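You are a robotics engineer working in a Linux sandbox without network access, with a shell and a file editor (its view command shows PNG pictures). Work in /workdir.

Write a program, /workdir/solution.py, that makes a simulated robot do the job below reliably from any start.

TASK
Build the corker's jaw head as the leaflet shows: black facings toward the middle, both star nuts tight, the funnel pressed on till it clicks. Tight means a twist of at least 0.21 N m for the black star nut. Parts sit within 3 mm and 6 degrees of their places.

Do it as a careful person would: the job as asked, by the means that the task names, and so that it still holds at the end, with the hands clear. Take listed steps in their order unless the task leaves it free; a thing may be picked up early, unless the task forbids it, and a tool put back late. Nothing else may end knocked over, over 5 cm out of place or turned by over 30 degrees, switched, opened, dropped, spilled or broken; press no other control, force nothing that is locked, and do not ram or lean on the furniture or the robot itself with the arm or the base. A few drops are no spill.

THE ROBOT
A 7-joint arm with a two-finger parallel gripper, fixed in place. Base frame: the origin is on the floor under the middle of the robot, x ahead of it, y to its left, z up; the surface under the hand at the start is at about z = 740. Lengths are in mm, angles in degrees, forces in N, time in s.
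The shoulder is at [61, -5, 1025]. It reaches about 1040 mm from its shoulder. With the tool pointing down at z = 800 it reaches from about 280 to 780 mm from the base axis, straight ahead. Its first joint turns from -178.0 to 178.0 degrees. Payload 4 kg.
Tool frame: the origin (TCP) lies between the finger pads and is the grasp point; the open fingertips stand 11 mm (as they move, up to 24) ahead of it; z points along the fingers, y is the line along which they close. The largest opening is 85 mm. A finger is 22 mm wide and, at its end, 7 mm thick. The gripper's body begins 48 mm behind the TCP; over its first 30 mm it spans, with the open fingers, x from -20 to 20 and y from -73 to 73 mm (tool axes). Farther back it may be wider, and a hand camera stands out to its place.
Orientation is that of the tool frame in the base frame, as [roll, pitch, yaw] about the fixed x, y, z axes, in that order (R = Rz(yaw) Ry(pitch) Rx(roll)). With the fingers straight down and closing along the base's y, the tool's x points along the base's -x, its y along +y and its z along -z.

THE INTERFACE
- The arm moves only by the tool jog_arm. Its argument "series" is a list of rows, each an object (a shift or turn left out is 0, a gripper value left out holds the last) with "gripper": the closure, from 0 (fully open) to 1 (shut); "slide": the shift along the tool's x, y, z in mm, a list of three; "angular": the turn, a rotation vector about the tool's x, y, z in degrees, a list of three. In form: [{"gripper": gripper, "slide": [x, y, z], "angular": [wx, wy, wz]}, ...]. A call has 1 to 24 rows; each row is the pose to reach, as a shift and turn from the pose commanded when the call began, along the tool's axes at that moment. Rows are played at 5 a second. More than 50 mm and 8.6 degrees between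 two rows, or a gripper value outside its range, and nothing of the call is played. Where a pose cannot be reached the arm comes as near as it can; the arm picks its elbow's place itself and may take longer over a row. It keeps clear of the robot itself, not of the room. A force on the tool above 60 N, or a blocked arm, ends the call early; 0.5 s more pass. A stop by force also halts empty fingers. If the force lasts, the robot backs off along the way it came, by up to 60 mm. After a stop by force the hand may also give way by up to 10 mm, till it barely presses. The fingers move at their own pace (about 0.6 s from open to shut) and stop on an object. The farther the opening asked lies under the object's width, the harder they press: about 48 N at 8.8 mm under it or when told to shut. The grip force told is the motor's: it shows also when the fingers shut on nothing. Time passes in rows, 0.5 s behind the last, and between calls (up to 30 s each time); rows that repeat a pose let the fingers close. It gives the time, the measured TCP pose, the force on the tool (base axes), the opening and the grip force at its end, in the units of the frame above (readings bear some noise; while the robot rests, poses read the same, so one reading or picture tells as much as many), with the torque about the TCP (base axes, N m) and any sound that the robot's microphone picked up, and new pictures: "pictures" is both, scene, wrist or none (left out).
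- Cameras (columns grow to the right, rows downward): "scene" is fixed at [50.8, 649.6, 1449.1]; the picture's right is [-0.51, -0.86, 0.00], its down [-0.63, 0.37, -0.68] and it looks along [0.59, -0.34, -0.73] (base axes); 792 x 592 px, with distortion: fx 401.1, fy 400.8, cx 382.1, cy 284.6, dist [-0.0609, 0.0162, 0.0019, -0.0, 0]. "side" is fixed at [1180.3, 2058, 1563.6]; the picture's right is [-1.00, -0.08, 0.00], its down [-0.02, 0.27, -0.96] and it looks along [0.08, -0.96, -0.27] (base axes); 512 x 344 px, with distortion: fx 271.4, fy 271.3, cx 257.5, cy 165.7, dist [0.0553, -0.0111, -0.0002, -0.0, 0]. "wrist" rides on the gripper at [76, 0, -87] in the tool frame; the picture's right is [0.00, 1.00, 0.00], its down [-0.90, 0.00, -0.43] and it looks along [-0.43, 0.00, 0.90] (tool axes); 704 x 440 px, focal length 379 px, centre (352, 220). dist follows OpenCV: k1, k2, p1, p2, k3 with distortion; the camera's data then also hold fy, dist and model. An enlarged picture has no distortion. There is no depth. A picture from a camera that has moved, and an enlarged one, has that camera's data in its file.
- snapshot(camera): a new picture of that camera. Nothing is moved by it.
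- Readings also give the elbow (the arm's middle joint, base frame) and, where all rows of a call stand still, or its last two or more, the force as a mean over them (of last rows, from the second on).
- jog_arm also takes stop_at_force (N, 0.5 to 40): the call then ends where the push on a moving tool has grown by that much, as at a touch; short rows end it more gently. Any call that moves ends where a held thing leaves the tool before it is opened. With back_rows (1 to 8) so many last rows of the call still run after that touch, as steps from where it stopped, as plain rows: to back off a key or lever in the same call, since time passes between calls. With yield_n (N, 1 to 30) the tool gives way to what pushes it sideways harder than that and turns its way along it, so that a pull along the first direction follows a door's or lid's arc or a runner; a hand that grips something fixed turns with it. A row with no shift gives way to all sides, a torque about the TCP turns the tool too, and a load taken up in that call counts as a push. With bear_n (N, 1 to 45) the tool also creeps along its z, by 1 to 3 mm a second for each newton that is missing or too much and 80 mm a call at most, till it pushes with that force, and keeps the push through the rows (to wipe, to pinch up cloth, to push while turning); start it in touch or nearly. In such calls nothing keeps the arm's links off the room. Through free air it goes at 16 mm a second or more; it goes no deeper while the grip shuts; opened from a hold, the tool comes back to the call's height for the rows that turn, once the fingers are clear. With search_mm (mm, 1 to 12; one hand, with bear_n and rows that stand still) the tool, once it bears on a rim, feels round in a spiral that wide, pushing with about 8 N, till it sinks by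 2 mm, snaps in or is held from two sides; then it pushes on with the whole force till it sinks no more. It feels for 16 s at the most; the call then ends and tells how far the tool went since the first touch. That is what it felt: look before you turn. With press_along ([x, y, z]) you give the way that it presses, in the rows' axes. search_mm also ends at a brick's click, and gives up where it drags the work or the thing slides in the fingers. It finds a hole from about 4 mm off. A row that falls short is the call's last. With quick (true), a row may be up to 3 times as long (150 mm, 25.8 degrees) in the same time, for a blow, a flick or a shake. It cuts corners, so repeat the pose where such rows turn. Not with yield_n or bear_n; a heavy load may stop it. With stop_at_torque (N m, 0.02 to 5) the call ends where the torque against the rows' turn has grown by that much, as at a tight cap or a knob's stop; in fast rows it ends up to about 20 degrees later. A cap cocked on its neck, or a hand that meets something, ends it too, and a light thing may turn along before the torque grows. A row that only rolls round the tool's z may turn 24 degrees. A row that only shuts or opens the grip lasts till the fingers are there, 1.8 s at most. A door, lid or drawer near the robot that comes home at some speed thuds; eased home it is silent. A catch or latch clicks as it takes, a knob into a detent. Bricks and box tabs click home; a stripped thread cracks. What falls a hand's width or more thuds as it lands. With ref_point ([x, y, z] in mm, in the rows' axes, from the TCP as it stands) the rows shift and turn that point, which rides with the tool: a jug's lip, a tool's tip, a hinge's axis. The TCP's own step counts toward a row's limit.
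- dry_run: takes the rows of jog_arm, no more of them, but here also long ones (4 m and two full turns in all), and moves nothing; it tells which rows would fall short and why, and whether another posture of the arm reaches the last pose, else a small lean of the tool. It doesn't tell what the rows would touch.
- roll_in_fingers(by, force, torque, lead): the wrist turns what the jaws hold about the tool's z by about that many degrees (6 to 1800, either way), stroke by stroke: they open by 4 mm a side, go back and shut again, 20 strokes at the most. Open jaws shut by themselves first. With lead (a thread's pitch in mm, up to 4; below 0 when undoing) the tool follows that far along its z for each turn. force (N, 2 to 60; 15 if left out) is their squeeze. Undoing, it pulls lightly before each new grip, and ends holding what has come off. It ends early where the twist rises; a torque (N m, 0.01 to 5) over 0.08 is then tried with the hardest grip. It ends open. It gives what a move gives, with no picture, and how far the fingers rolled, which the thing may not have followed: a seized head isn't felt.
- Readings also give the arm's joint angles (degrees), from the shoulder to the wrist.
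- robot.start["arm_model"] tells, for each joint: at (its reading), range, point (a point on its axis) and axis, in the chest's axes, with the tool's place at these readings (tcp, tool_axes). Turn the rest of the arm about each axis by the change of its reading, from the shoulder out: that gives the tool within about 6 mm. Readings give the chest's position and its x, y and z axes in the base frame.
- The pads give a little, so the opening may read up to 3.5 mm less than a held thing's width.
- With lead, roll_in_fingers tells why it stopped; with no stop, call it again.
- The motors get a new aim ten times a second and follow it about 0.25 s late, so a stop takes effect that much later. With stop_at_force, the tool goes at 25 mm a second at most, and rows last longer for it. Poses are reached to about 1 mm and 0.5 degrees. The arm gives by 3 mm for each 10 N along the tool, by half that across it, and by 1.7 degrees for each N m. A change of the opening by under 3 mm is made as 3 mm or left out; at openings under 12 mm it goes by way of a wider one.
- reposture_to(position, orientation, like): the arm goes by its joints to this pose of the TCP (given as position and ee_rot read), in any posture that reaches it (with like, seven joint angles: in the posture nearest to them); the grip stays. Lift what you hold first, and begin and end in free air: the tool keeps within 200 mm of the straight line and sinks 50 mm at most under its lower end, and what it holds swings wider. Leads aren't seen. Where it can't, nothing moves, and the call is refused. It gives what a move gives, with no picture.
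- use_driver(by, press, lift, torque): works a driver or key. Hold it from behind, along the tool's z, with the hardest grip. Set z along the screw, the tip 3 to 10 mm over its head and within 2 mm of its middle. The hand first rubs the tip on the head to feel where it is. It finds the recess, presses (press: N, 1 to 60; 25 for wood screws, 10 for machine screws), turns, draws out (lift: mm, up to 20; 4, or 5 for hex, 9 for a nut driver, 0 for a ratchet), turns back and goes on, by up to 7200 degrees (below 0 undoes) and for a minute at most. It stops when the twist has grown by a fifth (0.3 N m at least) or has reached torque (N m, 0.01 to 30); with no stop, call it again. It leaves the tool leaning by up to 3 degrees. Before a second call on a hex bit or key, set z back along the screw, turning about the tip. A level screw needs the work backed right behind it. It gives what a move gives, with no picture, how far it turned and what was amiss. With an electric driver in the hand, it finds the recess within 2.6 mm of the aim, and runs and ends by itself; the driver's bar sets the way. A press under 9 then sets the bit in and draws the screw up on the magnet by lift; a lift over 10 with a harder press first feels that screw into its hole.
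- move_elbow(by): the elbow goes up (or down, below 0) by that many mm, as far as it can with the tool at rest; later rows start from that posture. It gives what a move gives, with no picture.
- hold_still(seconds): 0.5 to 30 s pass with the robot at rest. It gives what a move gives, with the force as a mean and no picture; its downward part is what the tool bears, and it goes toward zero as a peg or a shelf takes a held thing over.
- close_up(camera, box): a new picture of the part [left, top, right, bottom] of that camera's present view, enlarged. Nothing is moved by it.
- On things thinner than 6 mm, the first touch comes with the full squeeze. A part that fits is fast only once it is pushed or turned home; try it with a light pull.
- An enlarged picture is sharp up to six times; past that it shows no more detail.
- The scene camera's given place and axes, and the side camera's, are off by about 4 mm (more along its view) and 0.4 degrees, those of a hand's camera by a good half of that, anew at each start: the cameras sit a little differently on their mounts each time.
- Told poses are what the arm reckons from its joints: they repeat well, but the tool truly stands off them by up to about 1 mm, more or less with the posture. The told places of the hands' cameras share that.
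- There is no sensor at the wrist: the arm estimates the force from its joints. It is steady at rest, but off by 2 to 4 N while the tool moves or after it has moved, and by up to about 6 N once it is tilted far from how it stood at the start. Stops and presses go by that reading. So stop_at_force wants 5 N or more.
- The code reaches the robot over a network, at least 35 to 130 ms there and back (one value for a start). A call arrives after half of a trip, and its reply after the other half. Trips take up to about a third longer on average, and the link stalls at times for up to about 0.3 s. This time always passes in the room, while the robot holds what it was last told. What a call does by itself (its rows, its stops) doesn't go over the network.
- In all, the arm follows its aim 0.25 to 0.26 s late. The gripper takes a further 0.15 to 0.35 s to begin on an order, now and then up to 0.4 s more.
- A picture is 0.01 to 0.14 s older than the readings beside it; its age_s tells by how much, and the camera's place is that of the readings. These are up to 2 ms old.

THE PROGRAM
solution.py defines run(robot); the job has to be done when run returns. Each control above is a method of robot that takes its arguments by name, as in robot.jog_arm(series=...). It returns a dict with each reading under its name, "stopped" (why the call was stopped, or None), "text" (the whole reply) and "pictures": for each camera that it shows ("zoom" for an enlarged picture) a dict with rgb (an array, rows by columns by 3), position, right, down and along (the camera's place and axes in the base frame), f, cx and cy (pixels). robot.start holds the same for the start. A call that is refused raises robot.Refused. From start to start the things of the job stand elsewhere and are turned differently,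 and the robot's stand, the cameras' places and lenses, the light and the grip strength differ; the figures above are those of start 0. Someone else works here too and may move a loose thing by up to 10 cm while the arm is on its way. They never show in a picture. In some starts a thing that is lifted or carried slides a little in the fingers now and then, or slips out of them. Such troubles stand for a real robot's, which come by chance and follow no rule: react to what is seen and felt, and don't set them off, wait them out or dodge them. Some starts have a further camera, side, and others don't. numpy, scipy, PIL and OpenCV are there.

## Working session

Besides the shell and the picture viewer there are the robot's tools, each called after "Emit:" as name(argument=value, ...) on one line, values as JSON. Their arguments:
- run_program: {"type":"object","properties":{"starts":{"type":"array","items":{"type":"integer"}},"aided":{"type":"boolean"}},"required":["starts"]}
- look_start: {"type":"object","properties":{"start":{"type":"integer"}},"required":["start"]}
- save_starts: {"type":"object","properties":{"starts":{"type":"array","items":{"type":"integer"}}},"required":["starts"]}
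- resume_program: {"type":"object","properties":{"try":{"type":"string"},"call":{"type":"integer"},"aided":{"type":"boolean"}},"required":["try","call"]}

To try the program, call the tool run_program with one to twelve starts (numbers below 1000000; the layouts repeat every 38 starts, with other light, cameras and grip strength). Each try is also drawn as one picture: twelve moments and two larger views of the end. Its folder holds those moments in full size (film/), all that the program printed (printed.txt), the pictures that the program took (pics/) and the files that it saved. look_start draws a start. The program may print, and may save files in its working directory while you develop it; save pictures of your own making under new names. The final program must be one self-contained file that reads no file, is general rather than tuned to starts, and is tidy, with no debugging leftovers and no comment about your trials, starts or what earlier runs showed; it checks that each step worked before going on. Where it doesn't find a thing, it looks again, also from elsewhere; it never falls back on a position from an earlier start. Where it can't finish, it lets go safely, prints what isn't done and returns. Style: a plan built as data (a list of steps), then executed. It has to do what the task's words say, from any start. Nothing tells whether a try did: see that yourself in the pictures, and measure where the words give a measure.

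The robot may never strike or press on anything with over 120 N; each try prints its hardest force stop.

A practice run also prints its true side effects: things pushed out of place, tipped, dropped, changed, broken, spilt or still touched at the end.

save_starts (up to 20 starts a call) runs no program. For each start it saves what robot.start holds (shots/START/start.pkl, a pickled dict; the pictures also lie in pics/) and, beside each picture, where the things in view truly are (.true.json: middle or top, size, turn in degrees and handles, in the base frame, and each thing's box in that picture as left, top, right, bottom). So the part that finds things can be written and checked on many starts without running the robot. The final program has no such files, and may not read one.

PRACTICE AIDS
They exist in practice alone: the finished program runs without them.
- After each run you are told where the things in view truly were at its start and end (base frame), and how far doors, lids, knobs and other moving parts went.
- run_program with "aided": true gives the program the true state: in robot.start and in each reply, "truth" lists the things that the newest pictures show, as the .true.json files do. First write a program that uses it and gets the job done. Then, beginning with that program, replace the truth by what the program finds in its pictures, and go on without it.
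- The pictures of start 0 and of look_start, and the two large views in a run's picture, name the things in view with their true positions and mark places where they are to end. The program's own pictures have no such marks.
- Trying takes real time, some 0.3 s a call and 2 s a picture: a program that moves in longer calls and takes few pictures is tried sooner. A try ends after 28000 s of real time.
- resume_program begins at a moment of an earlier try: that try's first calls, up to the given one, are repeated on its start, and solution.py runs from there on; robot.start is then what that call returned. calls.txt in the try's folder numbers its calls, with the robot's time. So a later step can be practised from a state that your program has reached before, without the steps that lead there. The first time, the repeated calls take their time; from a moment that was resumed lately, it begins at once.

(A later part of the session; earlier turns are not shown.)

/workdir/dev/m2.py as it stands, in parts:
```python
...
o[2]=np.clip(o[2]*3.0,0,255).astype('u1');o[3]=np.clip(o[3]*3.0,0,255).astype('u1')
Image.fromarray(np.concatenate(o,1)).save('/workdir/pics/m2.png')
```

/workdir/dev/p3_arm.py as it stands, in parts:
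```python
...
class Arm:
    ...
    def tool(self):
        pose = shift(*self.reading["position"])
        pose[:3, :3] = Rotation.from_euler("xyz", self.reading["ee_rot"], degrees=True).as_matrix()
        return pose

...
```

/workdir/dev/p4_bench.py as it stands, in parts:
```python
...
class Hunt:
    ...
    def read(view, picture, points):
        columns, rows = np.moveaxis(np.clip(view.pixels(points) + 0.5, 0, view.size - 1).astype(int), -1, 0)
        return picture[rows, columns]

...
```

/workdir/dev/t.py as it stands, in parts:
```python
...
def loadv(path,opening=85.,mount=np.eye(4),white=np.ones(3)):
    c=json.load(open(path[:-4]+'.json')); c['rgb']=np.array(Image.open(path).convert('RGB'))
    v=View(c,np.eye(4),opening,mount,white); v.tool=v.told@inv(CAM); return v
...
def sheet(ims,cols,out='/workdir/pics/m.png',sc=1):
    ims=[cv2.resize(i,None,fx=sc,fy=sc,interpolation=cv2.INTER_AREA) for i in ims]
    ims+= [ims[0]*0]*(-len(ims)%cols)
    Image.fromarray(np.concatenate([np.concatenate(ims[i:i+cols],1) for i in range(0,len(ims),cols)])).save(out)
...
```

Emit:
run_program(starts=[20,21,22,23,24,25,26,27,28,29])

```text
start 20: the program ran to its end; ended at 880 s after 437 calls; force stops 0; side effects: none; picture: runs/039_start20/film.png
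truly, at the start (base frame, mm): outlet bush middle [657.0, 472.0, 746.0], turned -34.0 degrees; brass corker jaw middle [563.0, 460.0, 755.0], turned 39.0 degrees; red jaw spring middle [754.0, -109.0, 754.0], turned 44.0 degrees; brass corker jaw middle [729.0, 195.0, 755.0], turned -4.0 degrees; red jaw spring middle [570.0, -169.0, 754.0], turned -41.0 degrees; brass corker jaw middle [716.0, 121.0, 755.0], turned 6.0 degrees; red jaw spring middle [344.0, -186.0, 754.0], turned -89.0 degrees; brass corker jaw middle [762.0, 395.0, 755.0], turned -116.0 degrees; red jaw spring middle [733.0, -160.0, 754.0], turned 83.0 degrees; jaw cover middle [654.0, -168.0, 756.0], turned -97.0 degrees; black star nut middle [525.0, -155.0, 748.0], turned -84.0 degrees; black star nut middle [572.0, -324.0, 748.0], turned 59.0 degrees; cork guide funnel middle [455.0, 161.0, 757.0], turned 115.0 degrees; plate rest middle [654.0, -168.0, 746.0], turned -97.0 degrees; jaw housing middle [570.0, 100.0, 776.0], turned -90.0 degrees
truly, at the end (base frame, mm): outlet bush middle [570.0, 100.0, 755.0], turned -156.0 degrees; brass corker jaw middle [561.0, 123.0, 776.0], turned 0.0 degrees; brass corker jaw middle [548.0, 92.0, 776.0], turned 89.0 degrees; brass corker jaw middle [592.0, 109.0, 776.0], turned -90.0 degrees; red jaw spring middle [610.0, 108.0, 775.0], turned -59.0 degrees; brass corker jaw middle [579.0, 78.0, 776.0], turned -180.0 degrees; red jaw spring middle [531.0, 91.0, 775.0], turned 98.0 degrees; jaw cover middle [570.0, 100.0, 795.0], turned -90.0 degrees; black star nut middle [570.0, 176.0, 807.0], turned -37.0 degrees; black star nut middle [569.0, 24.0, 807.0], turned -100.0 degrees; cork guide funnel middle [570.0, 100.0, 810.0], turned 100.0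 degrees; jaw housing middle [570.0, 100.0, 776.0], turned -90.0 degrees; plate rest middle [654.0, -168.0, 746.0], turned -97.0 degrees

start 21: the program ran to its end; ended at 838 s after 410 calls; force stops 0; side effects: none; picture: runs/039_start21/film.png
truly, at the start (base frame, mm): outlet bush middle [525.0, 38.0, 746.0], turned -173.0 degrees; brass corker jaw middle [531.0, 154.0, 755.0], turned 162.0 degrees; red jaw spring middle [419.0, -123.0, 754.0], turned 35.0 degrees; brass corker jaw middle [717.0, 17.0, 755.0], turned -84.0 degrees; red jaw spring middle [512.0, -500.0, 754.0], turned -89.0 degrees; brass corker jaw middle [674.0, 159.0, 755.0], turned -3.0 degrees; red jaw spring middle [718.0, -159.0, 754.0], turned -35.0 degrees; brass corker jaw middle [430.0, -13.0, 755.0], turned -83.0 degrees; red jaw spring middle [380.0, -296.0, 754.0], turned 119.0 degrees; jaw cover middle [616.0, -335.0, 756.0], turned -84.0 degrees; black star nut middle [411.0, -206.0, 748.0], turned 142.0 degrees; black star nut middle [529.0, -410.0, 748.0], turned 152.0 degrees; cork guide funnel middle [640.0, 298.0, 757.0], turned 23.0 degrees; plate rest middle [616.0, -335.0, 746.0], turned -84.0 degrees; jaw housing middle [570.0, -100.0, 776.0], turned -90.0 degrees
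truly, at the end (base frame, mm): outlet bush middle [570.0, -100.0, 755.0], turned -110.0 degrees; brass corker jaw middle [561.0, -77.0, 776.0], turned -1.0 degrees; red jaw spring middle [610.0, -91.0, 775.0], turned 50.0 degrees; brass corker jaw middle [579.0, -121.0, 776.0], turned 179.0 degrees; red jaw spring middle [530.0, -108.0, 775.0], turned -44.0 degrees; brass corker jaw middle [548.0, -108.0, 776.0], turned 90.0 degrees; brass corker jaw middle [592.0, -91.0, 776.0], turned -90.0 degrees; jaw cover middle [571.0, -99.0, 795.0], turned -90.0 degrees; black star nut middle [571.0, -24.0, 807.0], turned 20.0 degrees; black star nut middle [570.0, -176.0, 807.0], turned 20.0 degrees; cork guide funnel middle [571.0, -99.0, 810.0], turned -5.0 degrees; jaw housing middle [570.0, -100.0, 776.0], turned -90.0 degrees; plate rest middle [616.0, -335.0, 746.0], turned -84.0 degrees; leaflet middle [890.0, -63.0, 873.0], turned -95.0 degrees

start 22: the program ran to its end; ended at 994 s after 498 calls; force stops 0; side effects: none; picture: runs/039_start22/film.png
truly, at the start (base frame, mm): outlet bush middle [721.0, 124.0, 746.0], turned -115.0 degrees; brass corker jaw middle [668.0, 547.0, 755.0], turned 11.0 degrees; red jaw spring middle [379.0, -74.0, 754.0], turned 117.0 degrees; brass corker jaw middle [555.0, 577.0, 755.0], turned 115.0 degrees; red jaw spring middle [513.0, 5.0, 754.0], turned -51.0 degrees; brass corker jaw middle [385.0, 411.0, 755.0], turned 82.0 degrees; red jaw spring middle [439.0, 219.0, 754.0], turned 63.0 degrees; brass corker jaw middle [696.0, 209.0, 755.0], turned -63.0 degrees; red jaw spring middle [692.0, -35.0, 754.0], turned 54.0 degrees; jaw cover middle [562.0, -131.0, 756.0], turned -75.0 degrees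; black star nut middle [715.0, -196.0, 748.0], turned -26.0 degrees; black star nut middle [657.0, -267.0, 748.0], turned 142.0 degrees; cork guide funnel middle [615.0, 418.0, 757.0], turned 86.0 degrees; jaw housing middle [570.0, 150.0, 776.0], turned -90.0 degrees
truly, at the end (base frame, mm): outlet bush middle [571.0, 150.0, 755.0], turned -135.0 degrees; brass corker jaw middle [579.0, 128.0, 776.0], turned 179.0 degrees; red jaw spring middle [610.0, 158.0, 775.0], turned 130.0 degrees; brass corker jaw middle [549.0, 141.0, 776.0], turned 89.0 degrees; red jaw spring middle [530.0, 141.0, 775.0], turned -61.0 degrees; brass corker jaw middle [593.0, 159.0, 776.0], turned -91.0 degrees; brass corker jaw middle [561.0, 172.0, 776.0], turned -1.0 degrees; jaw cover middle [571.0, 150.0, 795.0], turned -91.0 degrees; black star nut middle [569.0, 74.0, 807.0], turned -162.0 degrees; black star nut middle [571.0, 226.0, 807.0], turned 17.0 degrees; cork guide funnel middle [571.0, 150.0, 810.0], turned 52.0 degrees; jaw housing middle [570.0, 150.0, 776.0], turned -91.0 degrees; plate rest middle [562.0, -131.0, 746.0], turned -75.0 degrees

start 23: the program ran to its end; ended at 888 s after 431 calls; force stops 0; side effects: none; picture: runs/039_start23/film.png
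truly, at the start (base frame, mm): outlet bush middle [686.0, 268.0, 746.0], turned 81.0 degrees; brass corker jaw middle [733.0, 126.0, 755.0], turned -21.0 degrees; red jaw spring middle [433.0, -35.0, 754.0], turned 132.0 degrees; brass corker jaw middle [804.0, 364.0, 755.0], turned 123.0 degrees; red jaw spring middle [675.0, -12.0, 754.0], turned 26.0 degrees; brass corker jaw middle [334.0, 161.0, 755.0], turned -10.0 degrees; red jaw spring middle [514.0, -130.0, 754.0], turned 42.0 degrees; brass corker jaw middle [547.0, 266.0, 755.0], turned 144.0 degrees; red jaw spring middle [565.0, -411.0, 754.0], turned 49.0 degrees; jaw cover middle [659.0, -177.0, 756.0], turned -82.0 degrees; black star nut middle [378.0, -215.0, 748.0], turned 33.0 degrees; black star nut middle [557.0, -208.0, 748.0], turned -6.0 degrees; cork guide funnel middle [612.0, 233.0, 757.0], turned -1.0 degrees; plate rest middle [659.0, -177.0, 746.0], turned -82.0 degrees
truly, at the end (base frame, mm): outlet bush middle [571.0, 50.0, 755.0], turned 44.0 degrees; brass corker jaw middle [548.0, 41.0, 776.0], turned 89.0 degrees; red jaw spring middle [609.0, 59.0, 775.0], turned 134.0 degrees; brass corker jaw middle [579.0, 28.0, 776.0], turned 179.0 degrees; red jaw spring middle [530.0, 41.0, 775.0], turned 26.0 degrees; brass corker jaw middle [592.0, 59.0, 776.0], turned -91.0 degrees; brass corker jaw middle [561.0, 72.0, 776.0], turned -1.0 degrees; jaw cover middle [569.0, 49.0, 795.0], turned -90.0 degrees; black star nut middle [571.0, 126.0, 807.0], turned -98.0 degrees; black star nut middle [570.0, -26.0, 807.0], turned 17.0 degrees; cork guide funnel middle [569.0, 49.0, 810.0], turned -16.0 degrees; jaw housing middle [570.0, 50.0, 776.0], turned -90.0 degrees; plate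 rest middle [659.0, -177.0, 746.0], turned -82.0 degrees

start 24: the program ran to its end; ended at 881 s after 411 calls; force stops 0; side effects: none; picture: runs/039_start24/film.png
truly, at the start (base frame, mm): outlet bush middle [437.0, 280.0, 746.0], turned 90.0 degrees; brass corker jaw middle [384.0, 116.0, 755.0], turned 93.0 degrees; red jaw spring middle [472.0, 191.0, 754.0], turned 82.0 degrees; brass corker jaw middle [629.0, 399.0, 755.0], turned -178.0 degrees; red jaw spring middle [544.0, -38.0, 754.0], turned -62.0 degrees; brass corker jaw middle [717.0, 92.0, 755.0], turned -18.0 degrees; red jaw spring middle [574.0, -222.0, 754.0], turned 83.0 degrees; brass corker jaw middle [434.0, 484.0, 755.0], turned 108.0 degrees; red jaw spring middle [646.0, 20.0, 754.0], turned 144.0 degrees; jaw cover middle [653.0, -141.0, 756.0], turned -89.0 degrees; black star nut middle [393.0, 210.0, 748.0], turned -18.0 degrees; black star nut middle [626.0, -338.0, 748.0], turned 104.0 degrees; cork guide funnel middle [716.0, 383.0, 757.0], turned -29.0 degrees; jaw housing middle [570.0, 150.0, 776.0], turned -90.0 degrees
truly, at the end (base frame, mm): outlet bush middle [571.0, 150.0, 755.0], turned 60.0 degrees; brass corker jaw middle [592.0, 159.0, 776.0], turned -91.0 degrees; red jaw spring middle [610.0, 158.0, 775.0], turned 67.0 degrees; brass corker jaw middle [579.0, 127.0, 776.0], turned 179.0 degrees; brass corker jaw middle [548.0, 141.0, 776.0], turned 89.0 degrees; red jaw spring middle [530.0, 141.0, 775.0], turned 99.0 degrees; brass corker jaw middle [561.0, 172.0, 776.0], turned 0.0 degrees; jaw cover middle [571.0, 150.0, 795.0], turned -90.0 degrees; black star nut middle [571.0, 226.0, 807.0], turned 142.0 degrees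; black star nut middle [569.0, 74.0, 807.0], turned 143.0 degrees; cork guide funnel middle [571.0, 150.0, 810.0], turned -60.0 degrees; jaw housing middle [570.0, 150.0, 776.0], turned -90.0 degrees; plate rest middle [653.0, -141.0, 746.0], turned -89.0 degrees

start 25: the program ran to its end; ended at 942 s after 472 calls; force stops 0; side effects: none; picture: runs/039_start25/film.png
truly, at the start (base frame, mm): outlet bush middle [707.0, 199.0, 746.0], turned 98.0 degrees; brass corker jaw middle [767.0, 442.0, 755.0], turned -87.0 degrees; red jaw spring middle [551.0, -220.0, 754.0], turned -126.0 degrees; brass corker jaw middle [426.0, 196.0, 755.0], turned 109.0 degrees; red jaw spring middle [638.0, -91.0, 754.0], turned -78.0 degrees; brass corker jaw middle [778.0, 240.0, 755.0], turned 98.0 degrees; red jaw spring middle [717.0, -41.0, 754.0], turned 162.0 degrees; brass corker jaw middle [358.0, 256.0, 755.0], turned 92.0 degrees; red jaw spring middle [433.0, -57.0, 754.0], turned -15.0 degrees; jaw cover middle [703.0, -189.0, 756.0], turned -89.0 degrees; black star nut middle [599.0, -267.0, 748.0], turned -73.0 degrees; black star nut middle [453.0, -217.0, 748.0], turned -1.0 degrees; cork guide funnel middle [590.0, 392.0, 757.0], turned 77.0 degrees; plate rest middle [703.0, -189.0, 746.0], turned -89.0 degrees; jaw housing middle [570.0, 100.0, 776.0], turned -90.0 degrees
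truly, at the end (base frame, mm): outlet bush middle [571.0, 100.0, 755.0], turned 74.0 degrees; brass corker jaw middle [579.0, 78.0, 776.0], turned -180.0 degrees; brass corker jaw middle [561.0, 122.0, 776.0], turned -1.0 degrees; red jaw spring middle [530.0, 91.0, 775.0], turned -64.0 degrees; brass corker jaw middle [548.0, 91.0, 776.0], turned 89.0 degrees; brass corker jaw middle [592.0, 109.0, 776.0], turned -90.0 degrees; red jaw spring middle [610.0, 108.0, 775.0], turned -1.0 degrees; jaw cover middle [571.0, 100.0, 795.0], turned -90.0 degrees; black star nut middle [569.0, 24.0, 807.0], turned 20.0 degrees; black star nut middle [571.0, 176.0, 807.0], turned -160.0 degrees; cork guide funnel middle [571.0, 100.0, 810.0], turned 46.0 degrees; jaw housing middle [570.0, 100.0, 776.0], turned -90.0 degrees; plate rest middle [703.0, -189.0, 746.0], turned -89.0 degrees

start 26: the program ran to its end; ended at 888 s after 425 calls; force stops 0; side effects: none; picture: runs/039_start26/film.png
truly, at the start (base frame, mm): outlet bush middle [815.0, 367.0, 746.0], turned -154.0 degrees; brass corker jaw middle [512.0, 404.0, 755.0], turned -3.0 degrees; red jaw spring middle [697.0, 105.0, 754.0], turned -88.0 degrees; brass corker jaw middle [389.0, 465.0, 755.0], turned 68.0 degrees; red jaw spring middle [569.0, -95.0, 754.0], turned 148.0 degrees; brass corker jaw middle [685.0, 11.0, 755.0], turned -126.0 degrees; red jaw spring middle [729.0, -74.0, 754.0], turned 116.0 degrees; brass corker jaw middle [712.0, 160.0, 755.0], turned -51.0 degrees; red jaw spring middle [540.0, -37.0, 754.0], turned 40.0 degrees; jaw cover middle [667.0, -173.0, 756.0], turned -93.0 degrees; black star nut middle [556.0, -209.0, 748.0], turned 140.0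 degrees; black star nut middle [437.0, -126.0, 748.0], turned 84.0 degrees; cork guide funnel middle [426.0, 112.0, 757.0], turned -119.0 degrees; plate rest middle [667.0, -173.0, 746.0], turned -93.0 degrees; jaw housing middle [570.0, 100.0, 776.0], turned -90.0 degrees
truly, at the end (base frame, mm): outlet bush middle [570.0, 100.0, 755.0], turned 175.0 degrees; brass corker jaw middle [561.0, 122.0, 776.0], turned 0.0 degrees; red jaw spring middle [530.0, 91.0, 775.0], turned -103.0 degrees; brass corker jaw middle [592.0, 109.0, 776.0], turned -90.0 degrees; brass corker jaw middle [548.0, 90.0, 776.0], turned 90.0 degrees; brass corker jaw middle [579.0, 78.0, 776.0], turned 180.0 degrees; red jaw spring middle [610.0, 108.0, 775.0], turned 55.0 degrees; jaw cover middle [570.0, 100.0, 795.0], turned -90.0 degrees; black star nut middle [569.0, 24.0, 807.0], turned 22.0 degrees; black star nut middle [570.0, 176.0, 807.0], turned -37.0 degrees; cork guide funnel middle [570.0, 100.0, 810.0], turned -134.0 degrees; jaw housing middle [570.0, 100.0, 776.0], turned -90.0 degrees; plate rest middle [667.0, -173.0, 746.0], turned -93.0 degrees

start 27: the program ran to its end; ended at 872 s after 407 calls; force stops 0; side effects: none; picture: runs/039_start27/film.png
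truly, at the start (base frame, mm): outlet bush middle [597.0, 269.0, 746.0], turned 125.0 degrees; brass corker jaw middle [696.0, 112.0, 755.0], turned -139.0 degrees; red jaw spring middle [677.0, 18.0, 754.0], turned -95.0 degrees; brass corker jaw middle [560.0, 488.0, 755.0], turned 159.0 degrees; red jaw spring middle [742.0, -75.0, 754.0], turned 21.0 degrees; brass corker jaw middle [468.0, 404.0, 755.0], turned -1.0 degrees; red jaw spring middle [447.0, -41.0, 754.0], turned 173.0 degrees; brass corker jaw middle [686.0, 292.0, 755.0], turned -100.0 degrees; red jaw spring middle [700.0, -341.0, 754.0], turned 158.0 degrees; jaw cover middle [648.0, -170.0, 756.0], turned -105.0 degrees; black star nut middle [376.0, -12.0, 748.0], turned -3.0 degrees; black star nut middle [501.0, -278.0, 748.0], turned -53.0 degrees; cork guide funnel middle [638.0, 425.0, 757.0], turned 115.0 degrees; jaw housing middle [570.0, 100.0, 776.0], turned -90.0 degrees; plate rest middle [648.0, -170.0, 746.0], turned -105.0 degrees
truly, at the end (base frame, mm): outlet bush middle [571.0, 100.0, 755.0], turned 103.0 degrees; brass corker jaw middle [561.0, 122.0, 776.0], turned -1.0 degrees; brass corker jaw middle [548.0, 91.0, 776.0], turned 89.0 degrees; red jaw spring middle [530.0, 91.0, 775.0], turned 21.0 degrees; brass corker jaw middle [592.0, 109.0, 776.0], turned -90.0 degrees; red jaw spring middle [610.0, 108.0, 775.0], turned 172.0 degrees; brass corker jaw middle [579.0, 77.0, 776.0], turned 179.0 degrees; jaw cover middle [571.0, 100.0, 795.0], turned 90.0 degrees; black star nut middle [571.0, 176.0, 807.0], turned -159.0 degrees; black star nut middle [570.0, 24.0, 807.0], turned -159.0 degrees; cork guide funnel middle [571.0, 100.0, 810.0], turned 85.0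 degrees; jaw housing middle [570.0, 100.0, 776.0], turned -90.0 degrees; plate rest middle [648.0, -170.0, 746.0], turned -105.0 degrees

start 28: the program ran to its end; ended at 799 s after 397 calls; force stops 0; side effects: none; picture: runs/039_start28/film.png
truly, at the start (base frame, mm): outlet bush middle [451.0, 389.0, 746.0], turned 21.0 degrees; brass corker jaw middle [443.0, 235.0, 755.0], turned 123.0 degrees; red jaw spring middle [423.0, -159.0, 754.0], turned -33.0 degrees; brass corker jaw middle [425.0, 157.0, 755.0], turned -38.0 degrees; red jaw spring middle [440.0, -88.0, 754.0], turned -1.0 degrees; brass corker jaw middle [585.0, 254.0, 755.0], turned 110.0 degrees; red jaw spring middle [690.0, 8.0, 754.0], turned -130.0 degrees; brass corker jaw middle [685.0, 191.0, 755.0], turned 146.0 degrees; red jaw spring middle [509.0, -253.0, 754.0], turned -30.0 degrees; jaw cover middle [589.0, -230.0, 756.0], turned -88.0 degrees; black star nut middle [425.0, 96.0, 748.0], turned 70.0 degrees; black star nut middle [372.0, 43.0, 748.0], turned -70.0 degrees; cork guide funnel middle [342.0, 302.0, 757.0], turned 51.0 degrees; plate rest middle [589.0, -230.0, 746.0], turned -88.0 degrees; jaw housing middle [570.0, 50.0, 776.0], turned -90.0 degrees
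truly, at the end (base frame, mm): outlet bush middle [570.0, 50.0, 755.0], turned -23.0 degrees; brass corker jaw middle [561.0, 72.0, 776.0], turned -1.0 degrees; red jaw spring middle [562.0, 90.0, 775.0], turned -108.0 degrees; brass corker jaw middle [592.0, 59.0, 776.0], turned -91.0 degrees; red jaw spring middle [610.0, 58.0, 775.0], turned 13.0 degrees; brass corker jaw middle [548.0, 41.0, 776.0], turned 89.0 degrees; red jaw spring middle [579.0, 10.0, 775.0], turned -41.0 degrees; brass corker jaw middle [579.0, 27.0, 776.0], turned 180.0 degrees; red jaw spring middle [530.0, 41.0, 775.0], turned -1.0 degrees; jaw cover middle [571.0, 51.0, 795.0], turned -90.0 degrees; black star nut middle [570.0, -26.0, 807.0], turned -100.0 degrees; black star nut middle [571.0, 126.0, 807.0], turned 141.0 degrees; cork guide funnel middle [571.0, 51.0, 810.0], turned 6.0 degrees; jaw housing middle [570.0, 50.0, 776.0], turned -90.0 degrees; plate rest middle [589.0, -230.0, 746.0], turned -88.0 degrees; leaflet middle [859.0, 52.0, 873.0], turned -87.0 degrees

start 29: the program ran to its end; ended at 821 s after 393 calls; force stops 0; side effects: none; picture: runs/039_start29/film.png
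truly, at the start (base frame, mm): outlet bush middle [595.0, 260.0, 746.0], turned -35.0 degrees; brass corker jaw middle [624.0, 350.0, 755.0], turned 93.0 degrees; red jaw spring middle [444.0, 43.0, 754.0], turned -94.0 degrees; brass corker jaw middle [695.0, 321.0, 755.0], turned 99.0 degrees; red jaw spring middle [580.0, -216.0, 754.0], turned 112.0 degrees; brass corker jaw middle [420.0, 309.0, 755.0], turned 164.0 degrees; red jaw spring middle [413.0, 134.0, 754.0], turned 179.0 degrees; brass corker jaw middle [569.0, 481.0, 755.0], turned -28.0 degrees; red jaw spring middle [398.0, -99.0, 754.0], turned 139.0 degrees; jaw cover middle [748.0, -165.0, 756.0], turned -98.0 degrees; black star nut middle [573.0, -344.0, 748.0], turned 84.0 degrees; black star nut middle [620.0, -91.0, 748.0], turned -177.0 degrees; cork guide funnel middle [759.0, 44.0, 757.0], turned 150.0 degrees; jaw housing middle [570.0, 100.0, 776.0], turned -90.0 degrees; plate rest middle [748.0, -165.0, 746.0], turned -98.0 degrees
truly, at the end (base frame, mm): outlet bush middle [570.0, 99.0, 755.0], turned -69.0 degrees; brass corker jaw middle [561.0, 122.0, 776.0], turned 0.0 degrees; red jaw spring middle [530.0, 90.0, 775.0], turned -95.0 degrees; brass corker jaw middle [580.0, 77.0, 776.0], turned 180.0 degrees; brass corker jaw middle [593.0, 109.0, 776.0], turned -90.0 degrees; brass corker jaw middle [548.0, 90.0, 776.0], turned 90.0 degrees; red jaw spring middle [611.0, 108.0, 775.0], turned 153.0 degrees; jaw cover middle [570.0, 99.0, 795.0], turned -90.0 degrees; black star nut middle [570.0, 23.0, 807.0], turned -41.0 degrees; black star nut middle [571.0, 175.0, 807.0], turned 21.0 degrees; cork guide funnel middle [570.0, 99.0, 810.0], turned 150.0 degrees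; jaw housing middle [571.0, 99.0, 776.0], turned -90.0 degrees; plate rest middle [748.0, -165.0, 746.0], turned -98.0 degrees
```

```bash
cd /workdir/runs && md5sum ../solution.py && ls 039_start22 && head -5 039_start22/calls.txt | cut -c1-250 && for r in 039_*; do echo "$r printed:[$(cat $r/printed.txt | head -c 200)] pics $(ls $r/pics/*.png | wc -l) film $(ls $r/film | wc -l)"; done; cat 039_*/calls.txt | sed -E 's/-?[0-9]+(\.[0-9]+)?/N/g' | cut -c1-160 | sort | uniq -c | sort -rn | head -30
```

```text
b80e6565a892477a4c80b892bbdcb733  ../solution.py
calls.txt
film
film.png
pics
printed.txt
solution.py
1 5.0 s jog_arm
2 5.1 s snapshot
3 6.4 s jog_arm
4 6.5 s snapshot
5 9.8 s jog_arm
039_start20 printed:[] pics 79 film 12
039_start21 printed:[] pics 75 film 12
039_start22 printed:[] pics 98 film 12
039_start23 printed:[] pics 78 film 12
039_start24 printed:[] pics 73 film 12
039_start25 printed:[] pics 81 film 12
039_start26 printed:[] pics 83 film 12
039_start27 printed:[] pics 75 film 12
039_start28 printed:[] pics 72 film 12
039_start29 printed:[] pics 70 film 12
   3467 N N s jog_arm
    660 N N s close_up
     94 N N s snapshot
     60 N N s roll_in_fingers
```

View /workdir/runs/039_start22/film.png

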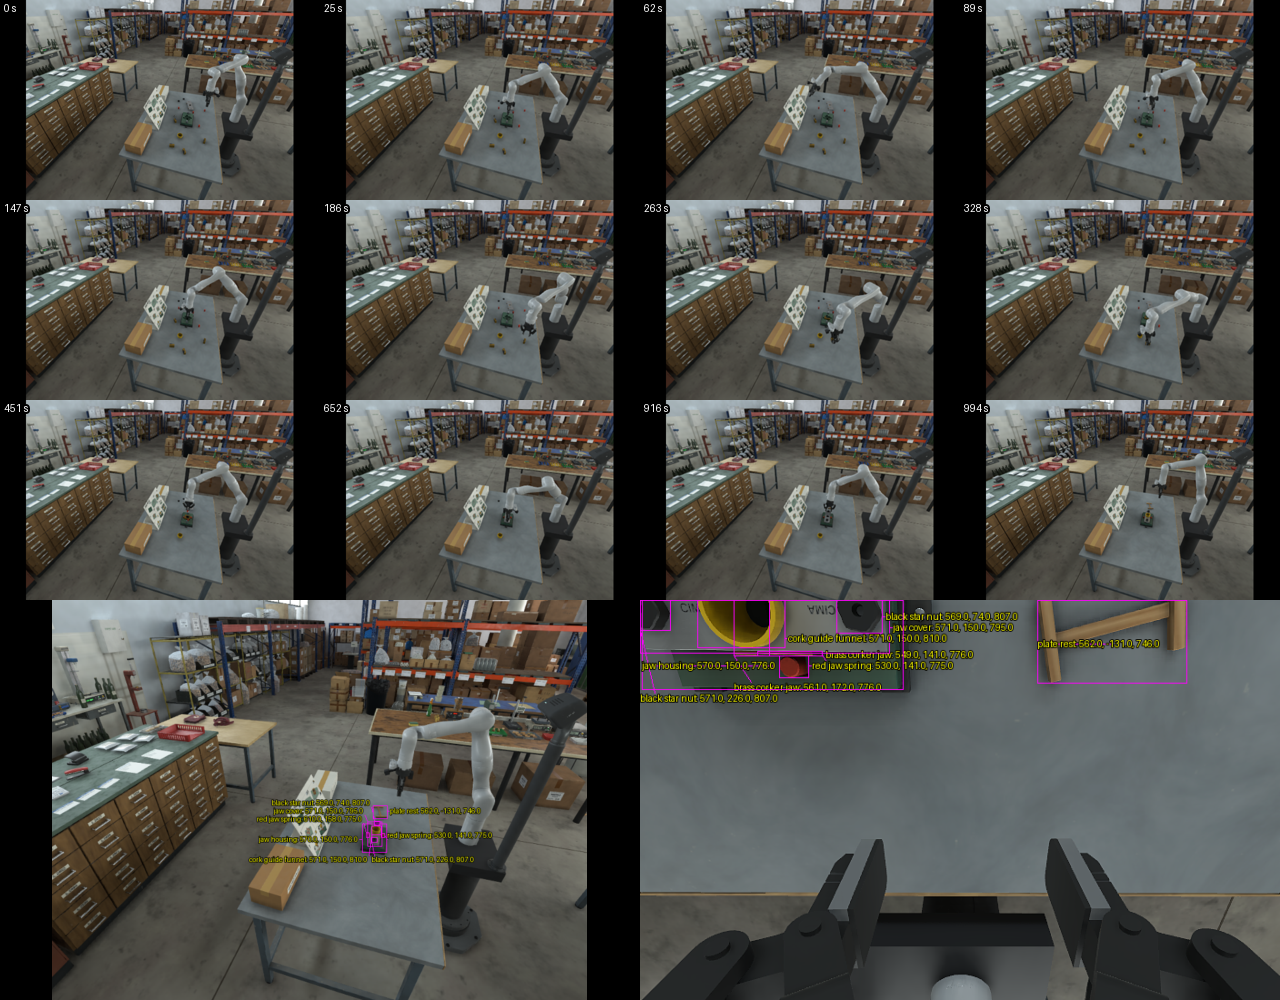

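```bash
cd /workdir/dev && cat > /tmp/seq.py <<'E'
import sys
exec(open('/workdir/dev/t.py').read())
H={20:(570,100),21:(570,-100),22:(570,150),23:(570,50),24:(570,150),25:(570,100),26:(570,100),27:(570,100),28:(570,50),29:(570,100)}
def seq(run,h):
    out=[]
    for p in sorted(glob.glob(run+'/pics/*.png'),key=lambda p:int(p.split('/')[-1].split('_')[0])):
        n=int(p.split('/')[-1].split('_')[0])
        if n==0: continue
        v=loadv(p); t=v.tool[:3,3]; out.append((n,p,'zoom' in p,t,norm(t[:2]-h)))
    return out
if __name__=='__main__':
  for s,h in H.items():
    S=seq(f'/workdir/runs/039_start{s}',np.array(h))
    print(s,' '.join(('W' if not z else 'h' if d<85 and t[2]<900 else 'p' if t[2]<880 else 'i')+(str(n) if not z else '') for n,p,z,t,d in S[8:]))
E
python3 /tmp/seq.py
```

```text
20 W31 i i i W36 W39 i i i i i W46 i i i i i i i i W57 i W61 i p p h h p h h p h h p h h p p h h p h h p h h p h h p W298 i p h h p h h p h h p h h p h h
21 W31 i i i i i i i W40 W43 i i W47 i i i i W54 i i i i p h h p h h p W131 i p h h p h h p h h p h h p h h p h h p h h p h h p h h p h h p h h
22 W31 i i i i i W38 i W42 i i i i W48 i i i i W55 W58 W60 W63 i i i i i i W71 i i p h W94 i i i W100 W102 W105 p h h p W154 i p h h p h h p p h h p p h h p h h p h h p W334 i p h h p h h p h h p h h p h h p h h
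23 W31 i i i i i i W39 W42 i i i W47 i i i i i W55 i W58 W61 W63 i p W73 i p h h p h h p h h p h h p p h h p h h p h h p h h p h h p h h p h h p h h p h h
24 W31 i i i i i i i W40 W43 i i i i W49 i i i i i W57 i p h h p h h p h h p h h p h h p h h p h h p h h p h h p h h p h h p h h p p h h
25 W31 i i i i i i W39 W42 i i i W47 i i i i i i p h h p h h p h h p p h h p W190 i p W204 i p p h h p h h p W279 i p p h h p h h p h h p h h p h h p h h p h h
26 W31 i i i i i W38 W41 i i i i W47 i i i i i W55 W58 W60 W63 i i i i i i W71 i W75 i p p h h p h h p h h p h h p h h p h h p h h p h h p h h p h h p h h p h h p h h
27 W31 i i i W36 W39 i i i i i i W48 i i i i i i W56 i p h h p p W102 i p h h p h h p h h p h h p h h p h h p h h p h h p h h p h h p h h p h h
28 W31 i i i i i i i i i W42 W45 i i i W50 i i i i i i p h h p h h p h h p h h p h h p h h p h h p h h p h h p h h p h h p h h p h h
29 W31 i i i i i i W39 W42 i i i i W48 i i i i W55 i p h h p h h p h h p h h p h h p h h p h h p h h p h h p h h p h h p h h p h h
```

```bash
cd /workdir/dev && cat > /tmp/seq2.py <<'E'
exec(open('/tmp/seq.py').read().split("if __name__")[0])
ims=[]
for s,w in ((20,298),(21,131),(22,94),(22,154),(22,334),(23,73),(25,190),(25,204),(25,279),(27,102)):
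    S=seq(f'/workdir/runs/039_start{s}',np.array(H[s])); i=[x[0] for x in S].index(w)
    print(s,[(x[0],x[3].round().astype(int).tolist()) for x in S[i-2:i+3]])
    for x in (S[i-1],S[i],S[i+1]):
        im=cv2.resize(np.array(Image.open(x[1]).convert('RGB')),(320,200),interpolation=cv2.INTER_AREA); cv2.putText(im,f'{s}:{x[0]}',(4,16),0,0.55,(255,255,0),2); ims.append(im)
sheet(ims,6)
ims=[]
for s,h in H.items():
    S=[x for x in seq(f'/workdir/runs/039_start{s}',np.array(h)) if x[2] and x[4]<85 and x[3][2]<900]
    for x in (S[-9],S[-1]):
        im=cv2.resize(np.array(Image.open(x[1]).convert('RGB')),(400,250),interpolation=cv2.INTER_AREA); cv2.putText(im,f'{s}:{x[0]}',(4,16),0,0.55,(255,255,0),2); ims.append(im)
sheet(ims,4,'/workdir/pics/m2.png')
E
python3 /tmp/seq2.py
```

```text
20 [(289, [525, 91, 845]), (293, [748, -109, 812]), (298, [671, -98, 930]), (299, [671, -98, 930]), (302, [741, -195, 811])]
21 [(113, [594, -99, 846]), (120, [523, 157, 810]), (131, [503, 146, 930]), (132, [503, 146, 930]), (135, [448, 182, 809])]
22 [(77, [719, 118, 810]), (89, [570, 148, 831]), (94, [550, 140, 930]), (95, [550, 140, 930]), (96, [550, 140, 930])]
22 [(139, [571, 148, 815]), (144, [387, 418, 811]), (154, [364, 388, 929]), (155, [364, 388, 929]), (159, [388, 421, 810])]
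22 [(326, [563, 195, 845]), (330, [509, 3, 811]), (334, [483, 3, 930]), (335, [483, 3, 930]), (338, [457, 17, 811])]
23 [(64, [792, 112, 1027]), (68, [686, 267, 808]), (73, [620, 241, 929]), (74, [620, 241, 929]), (77, [655, 333, 809])]
25 [(177, [547, 99, 846]), (182, [760, 411, 810]), (190, [649, 373, 929]), (191, [649, 373, 929]), (194, [759, 439, 808])]
25 [(191, [649, 373, 929]), (194, [759, 439, 808]), (204, [649, 374, 930]), (205, [649, 374, 930]), (208, [755, 440, 807])]
25 [(265, [614, 108, 844]), (270, [544, -221, 811]), (279, [523, -208, 930]), (280, [523, -208, 930]), (283, [530, -214, 813])]
27 [(96, [475, 402, 810]), (97, [475, 401, 810]), (102, [444, 382, 930]), (103, [444, 382, 930]), (106, [496, 465, 811])]
```

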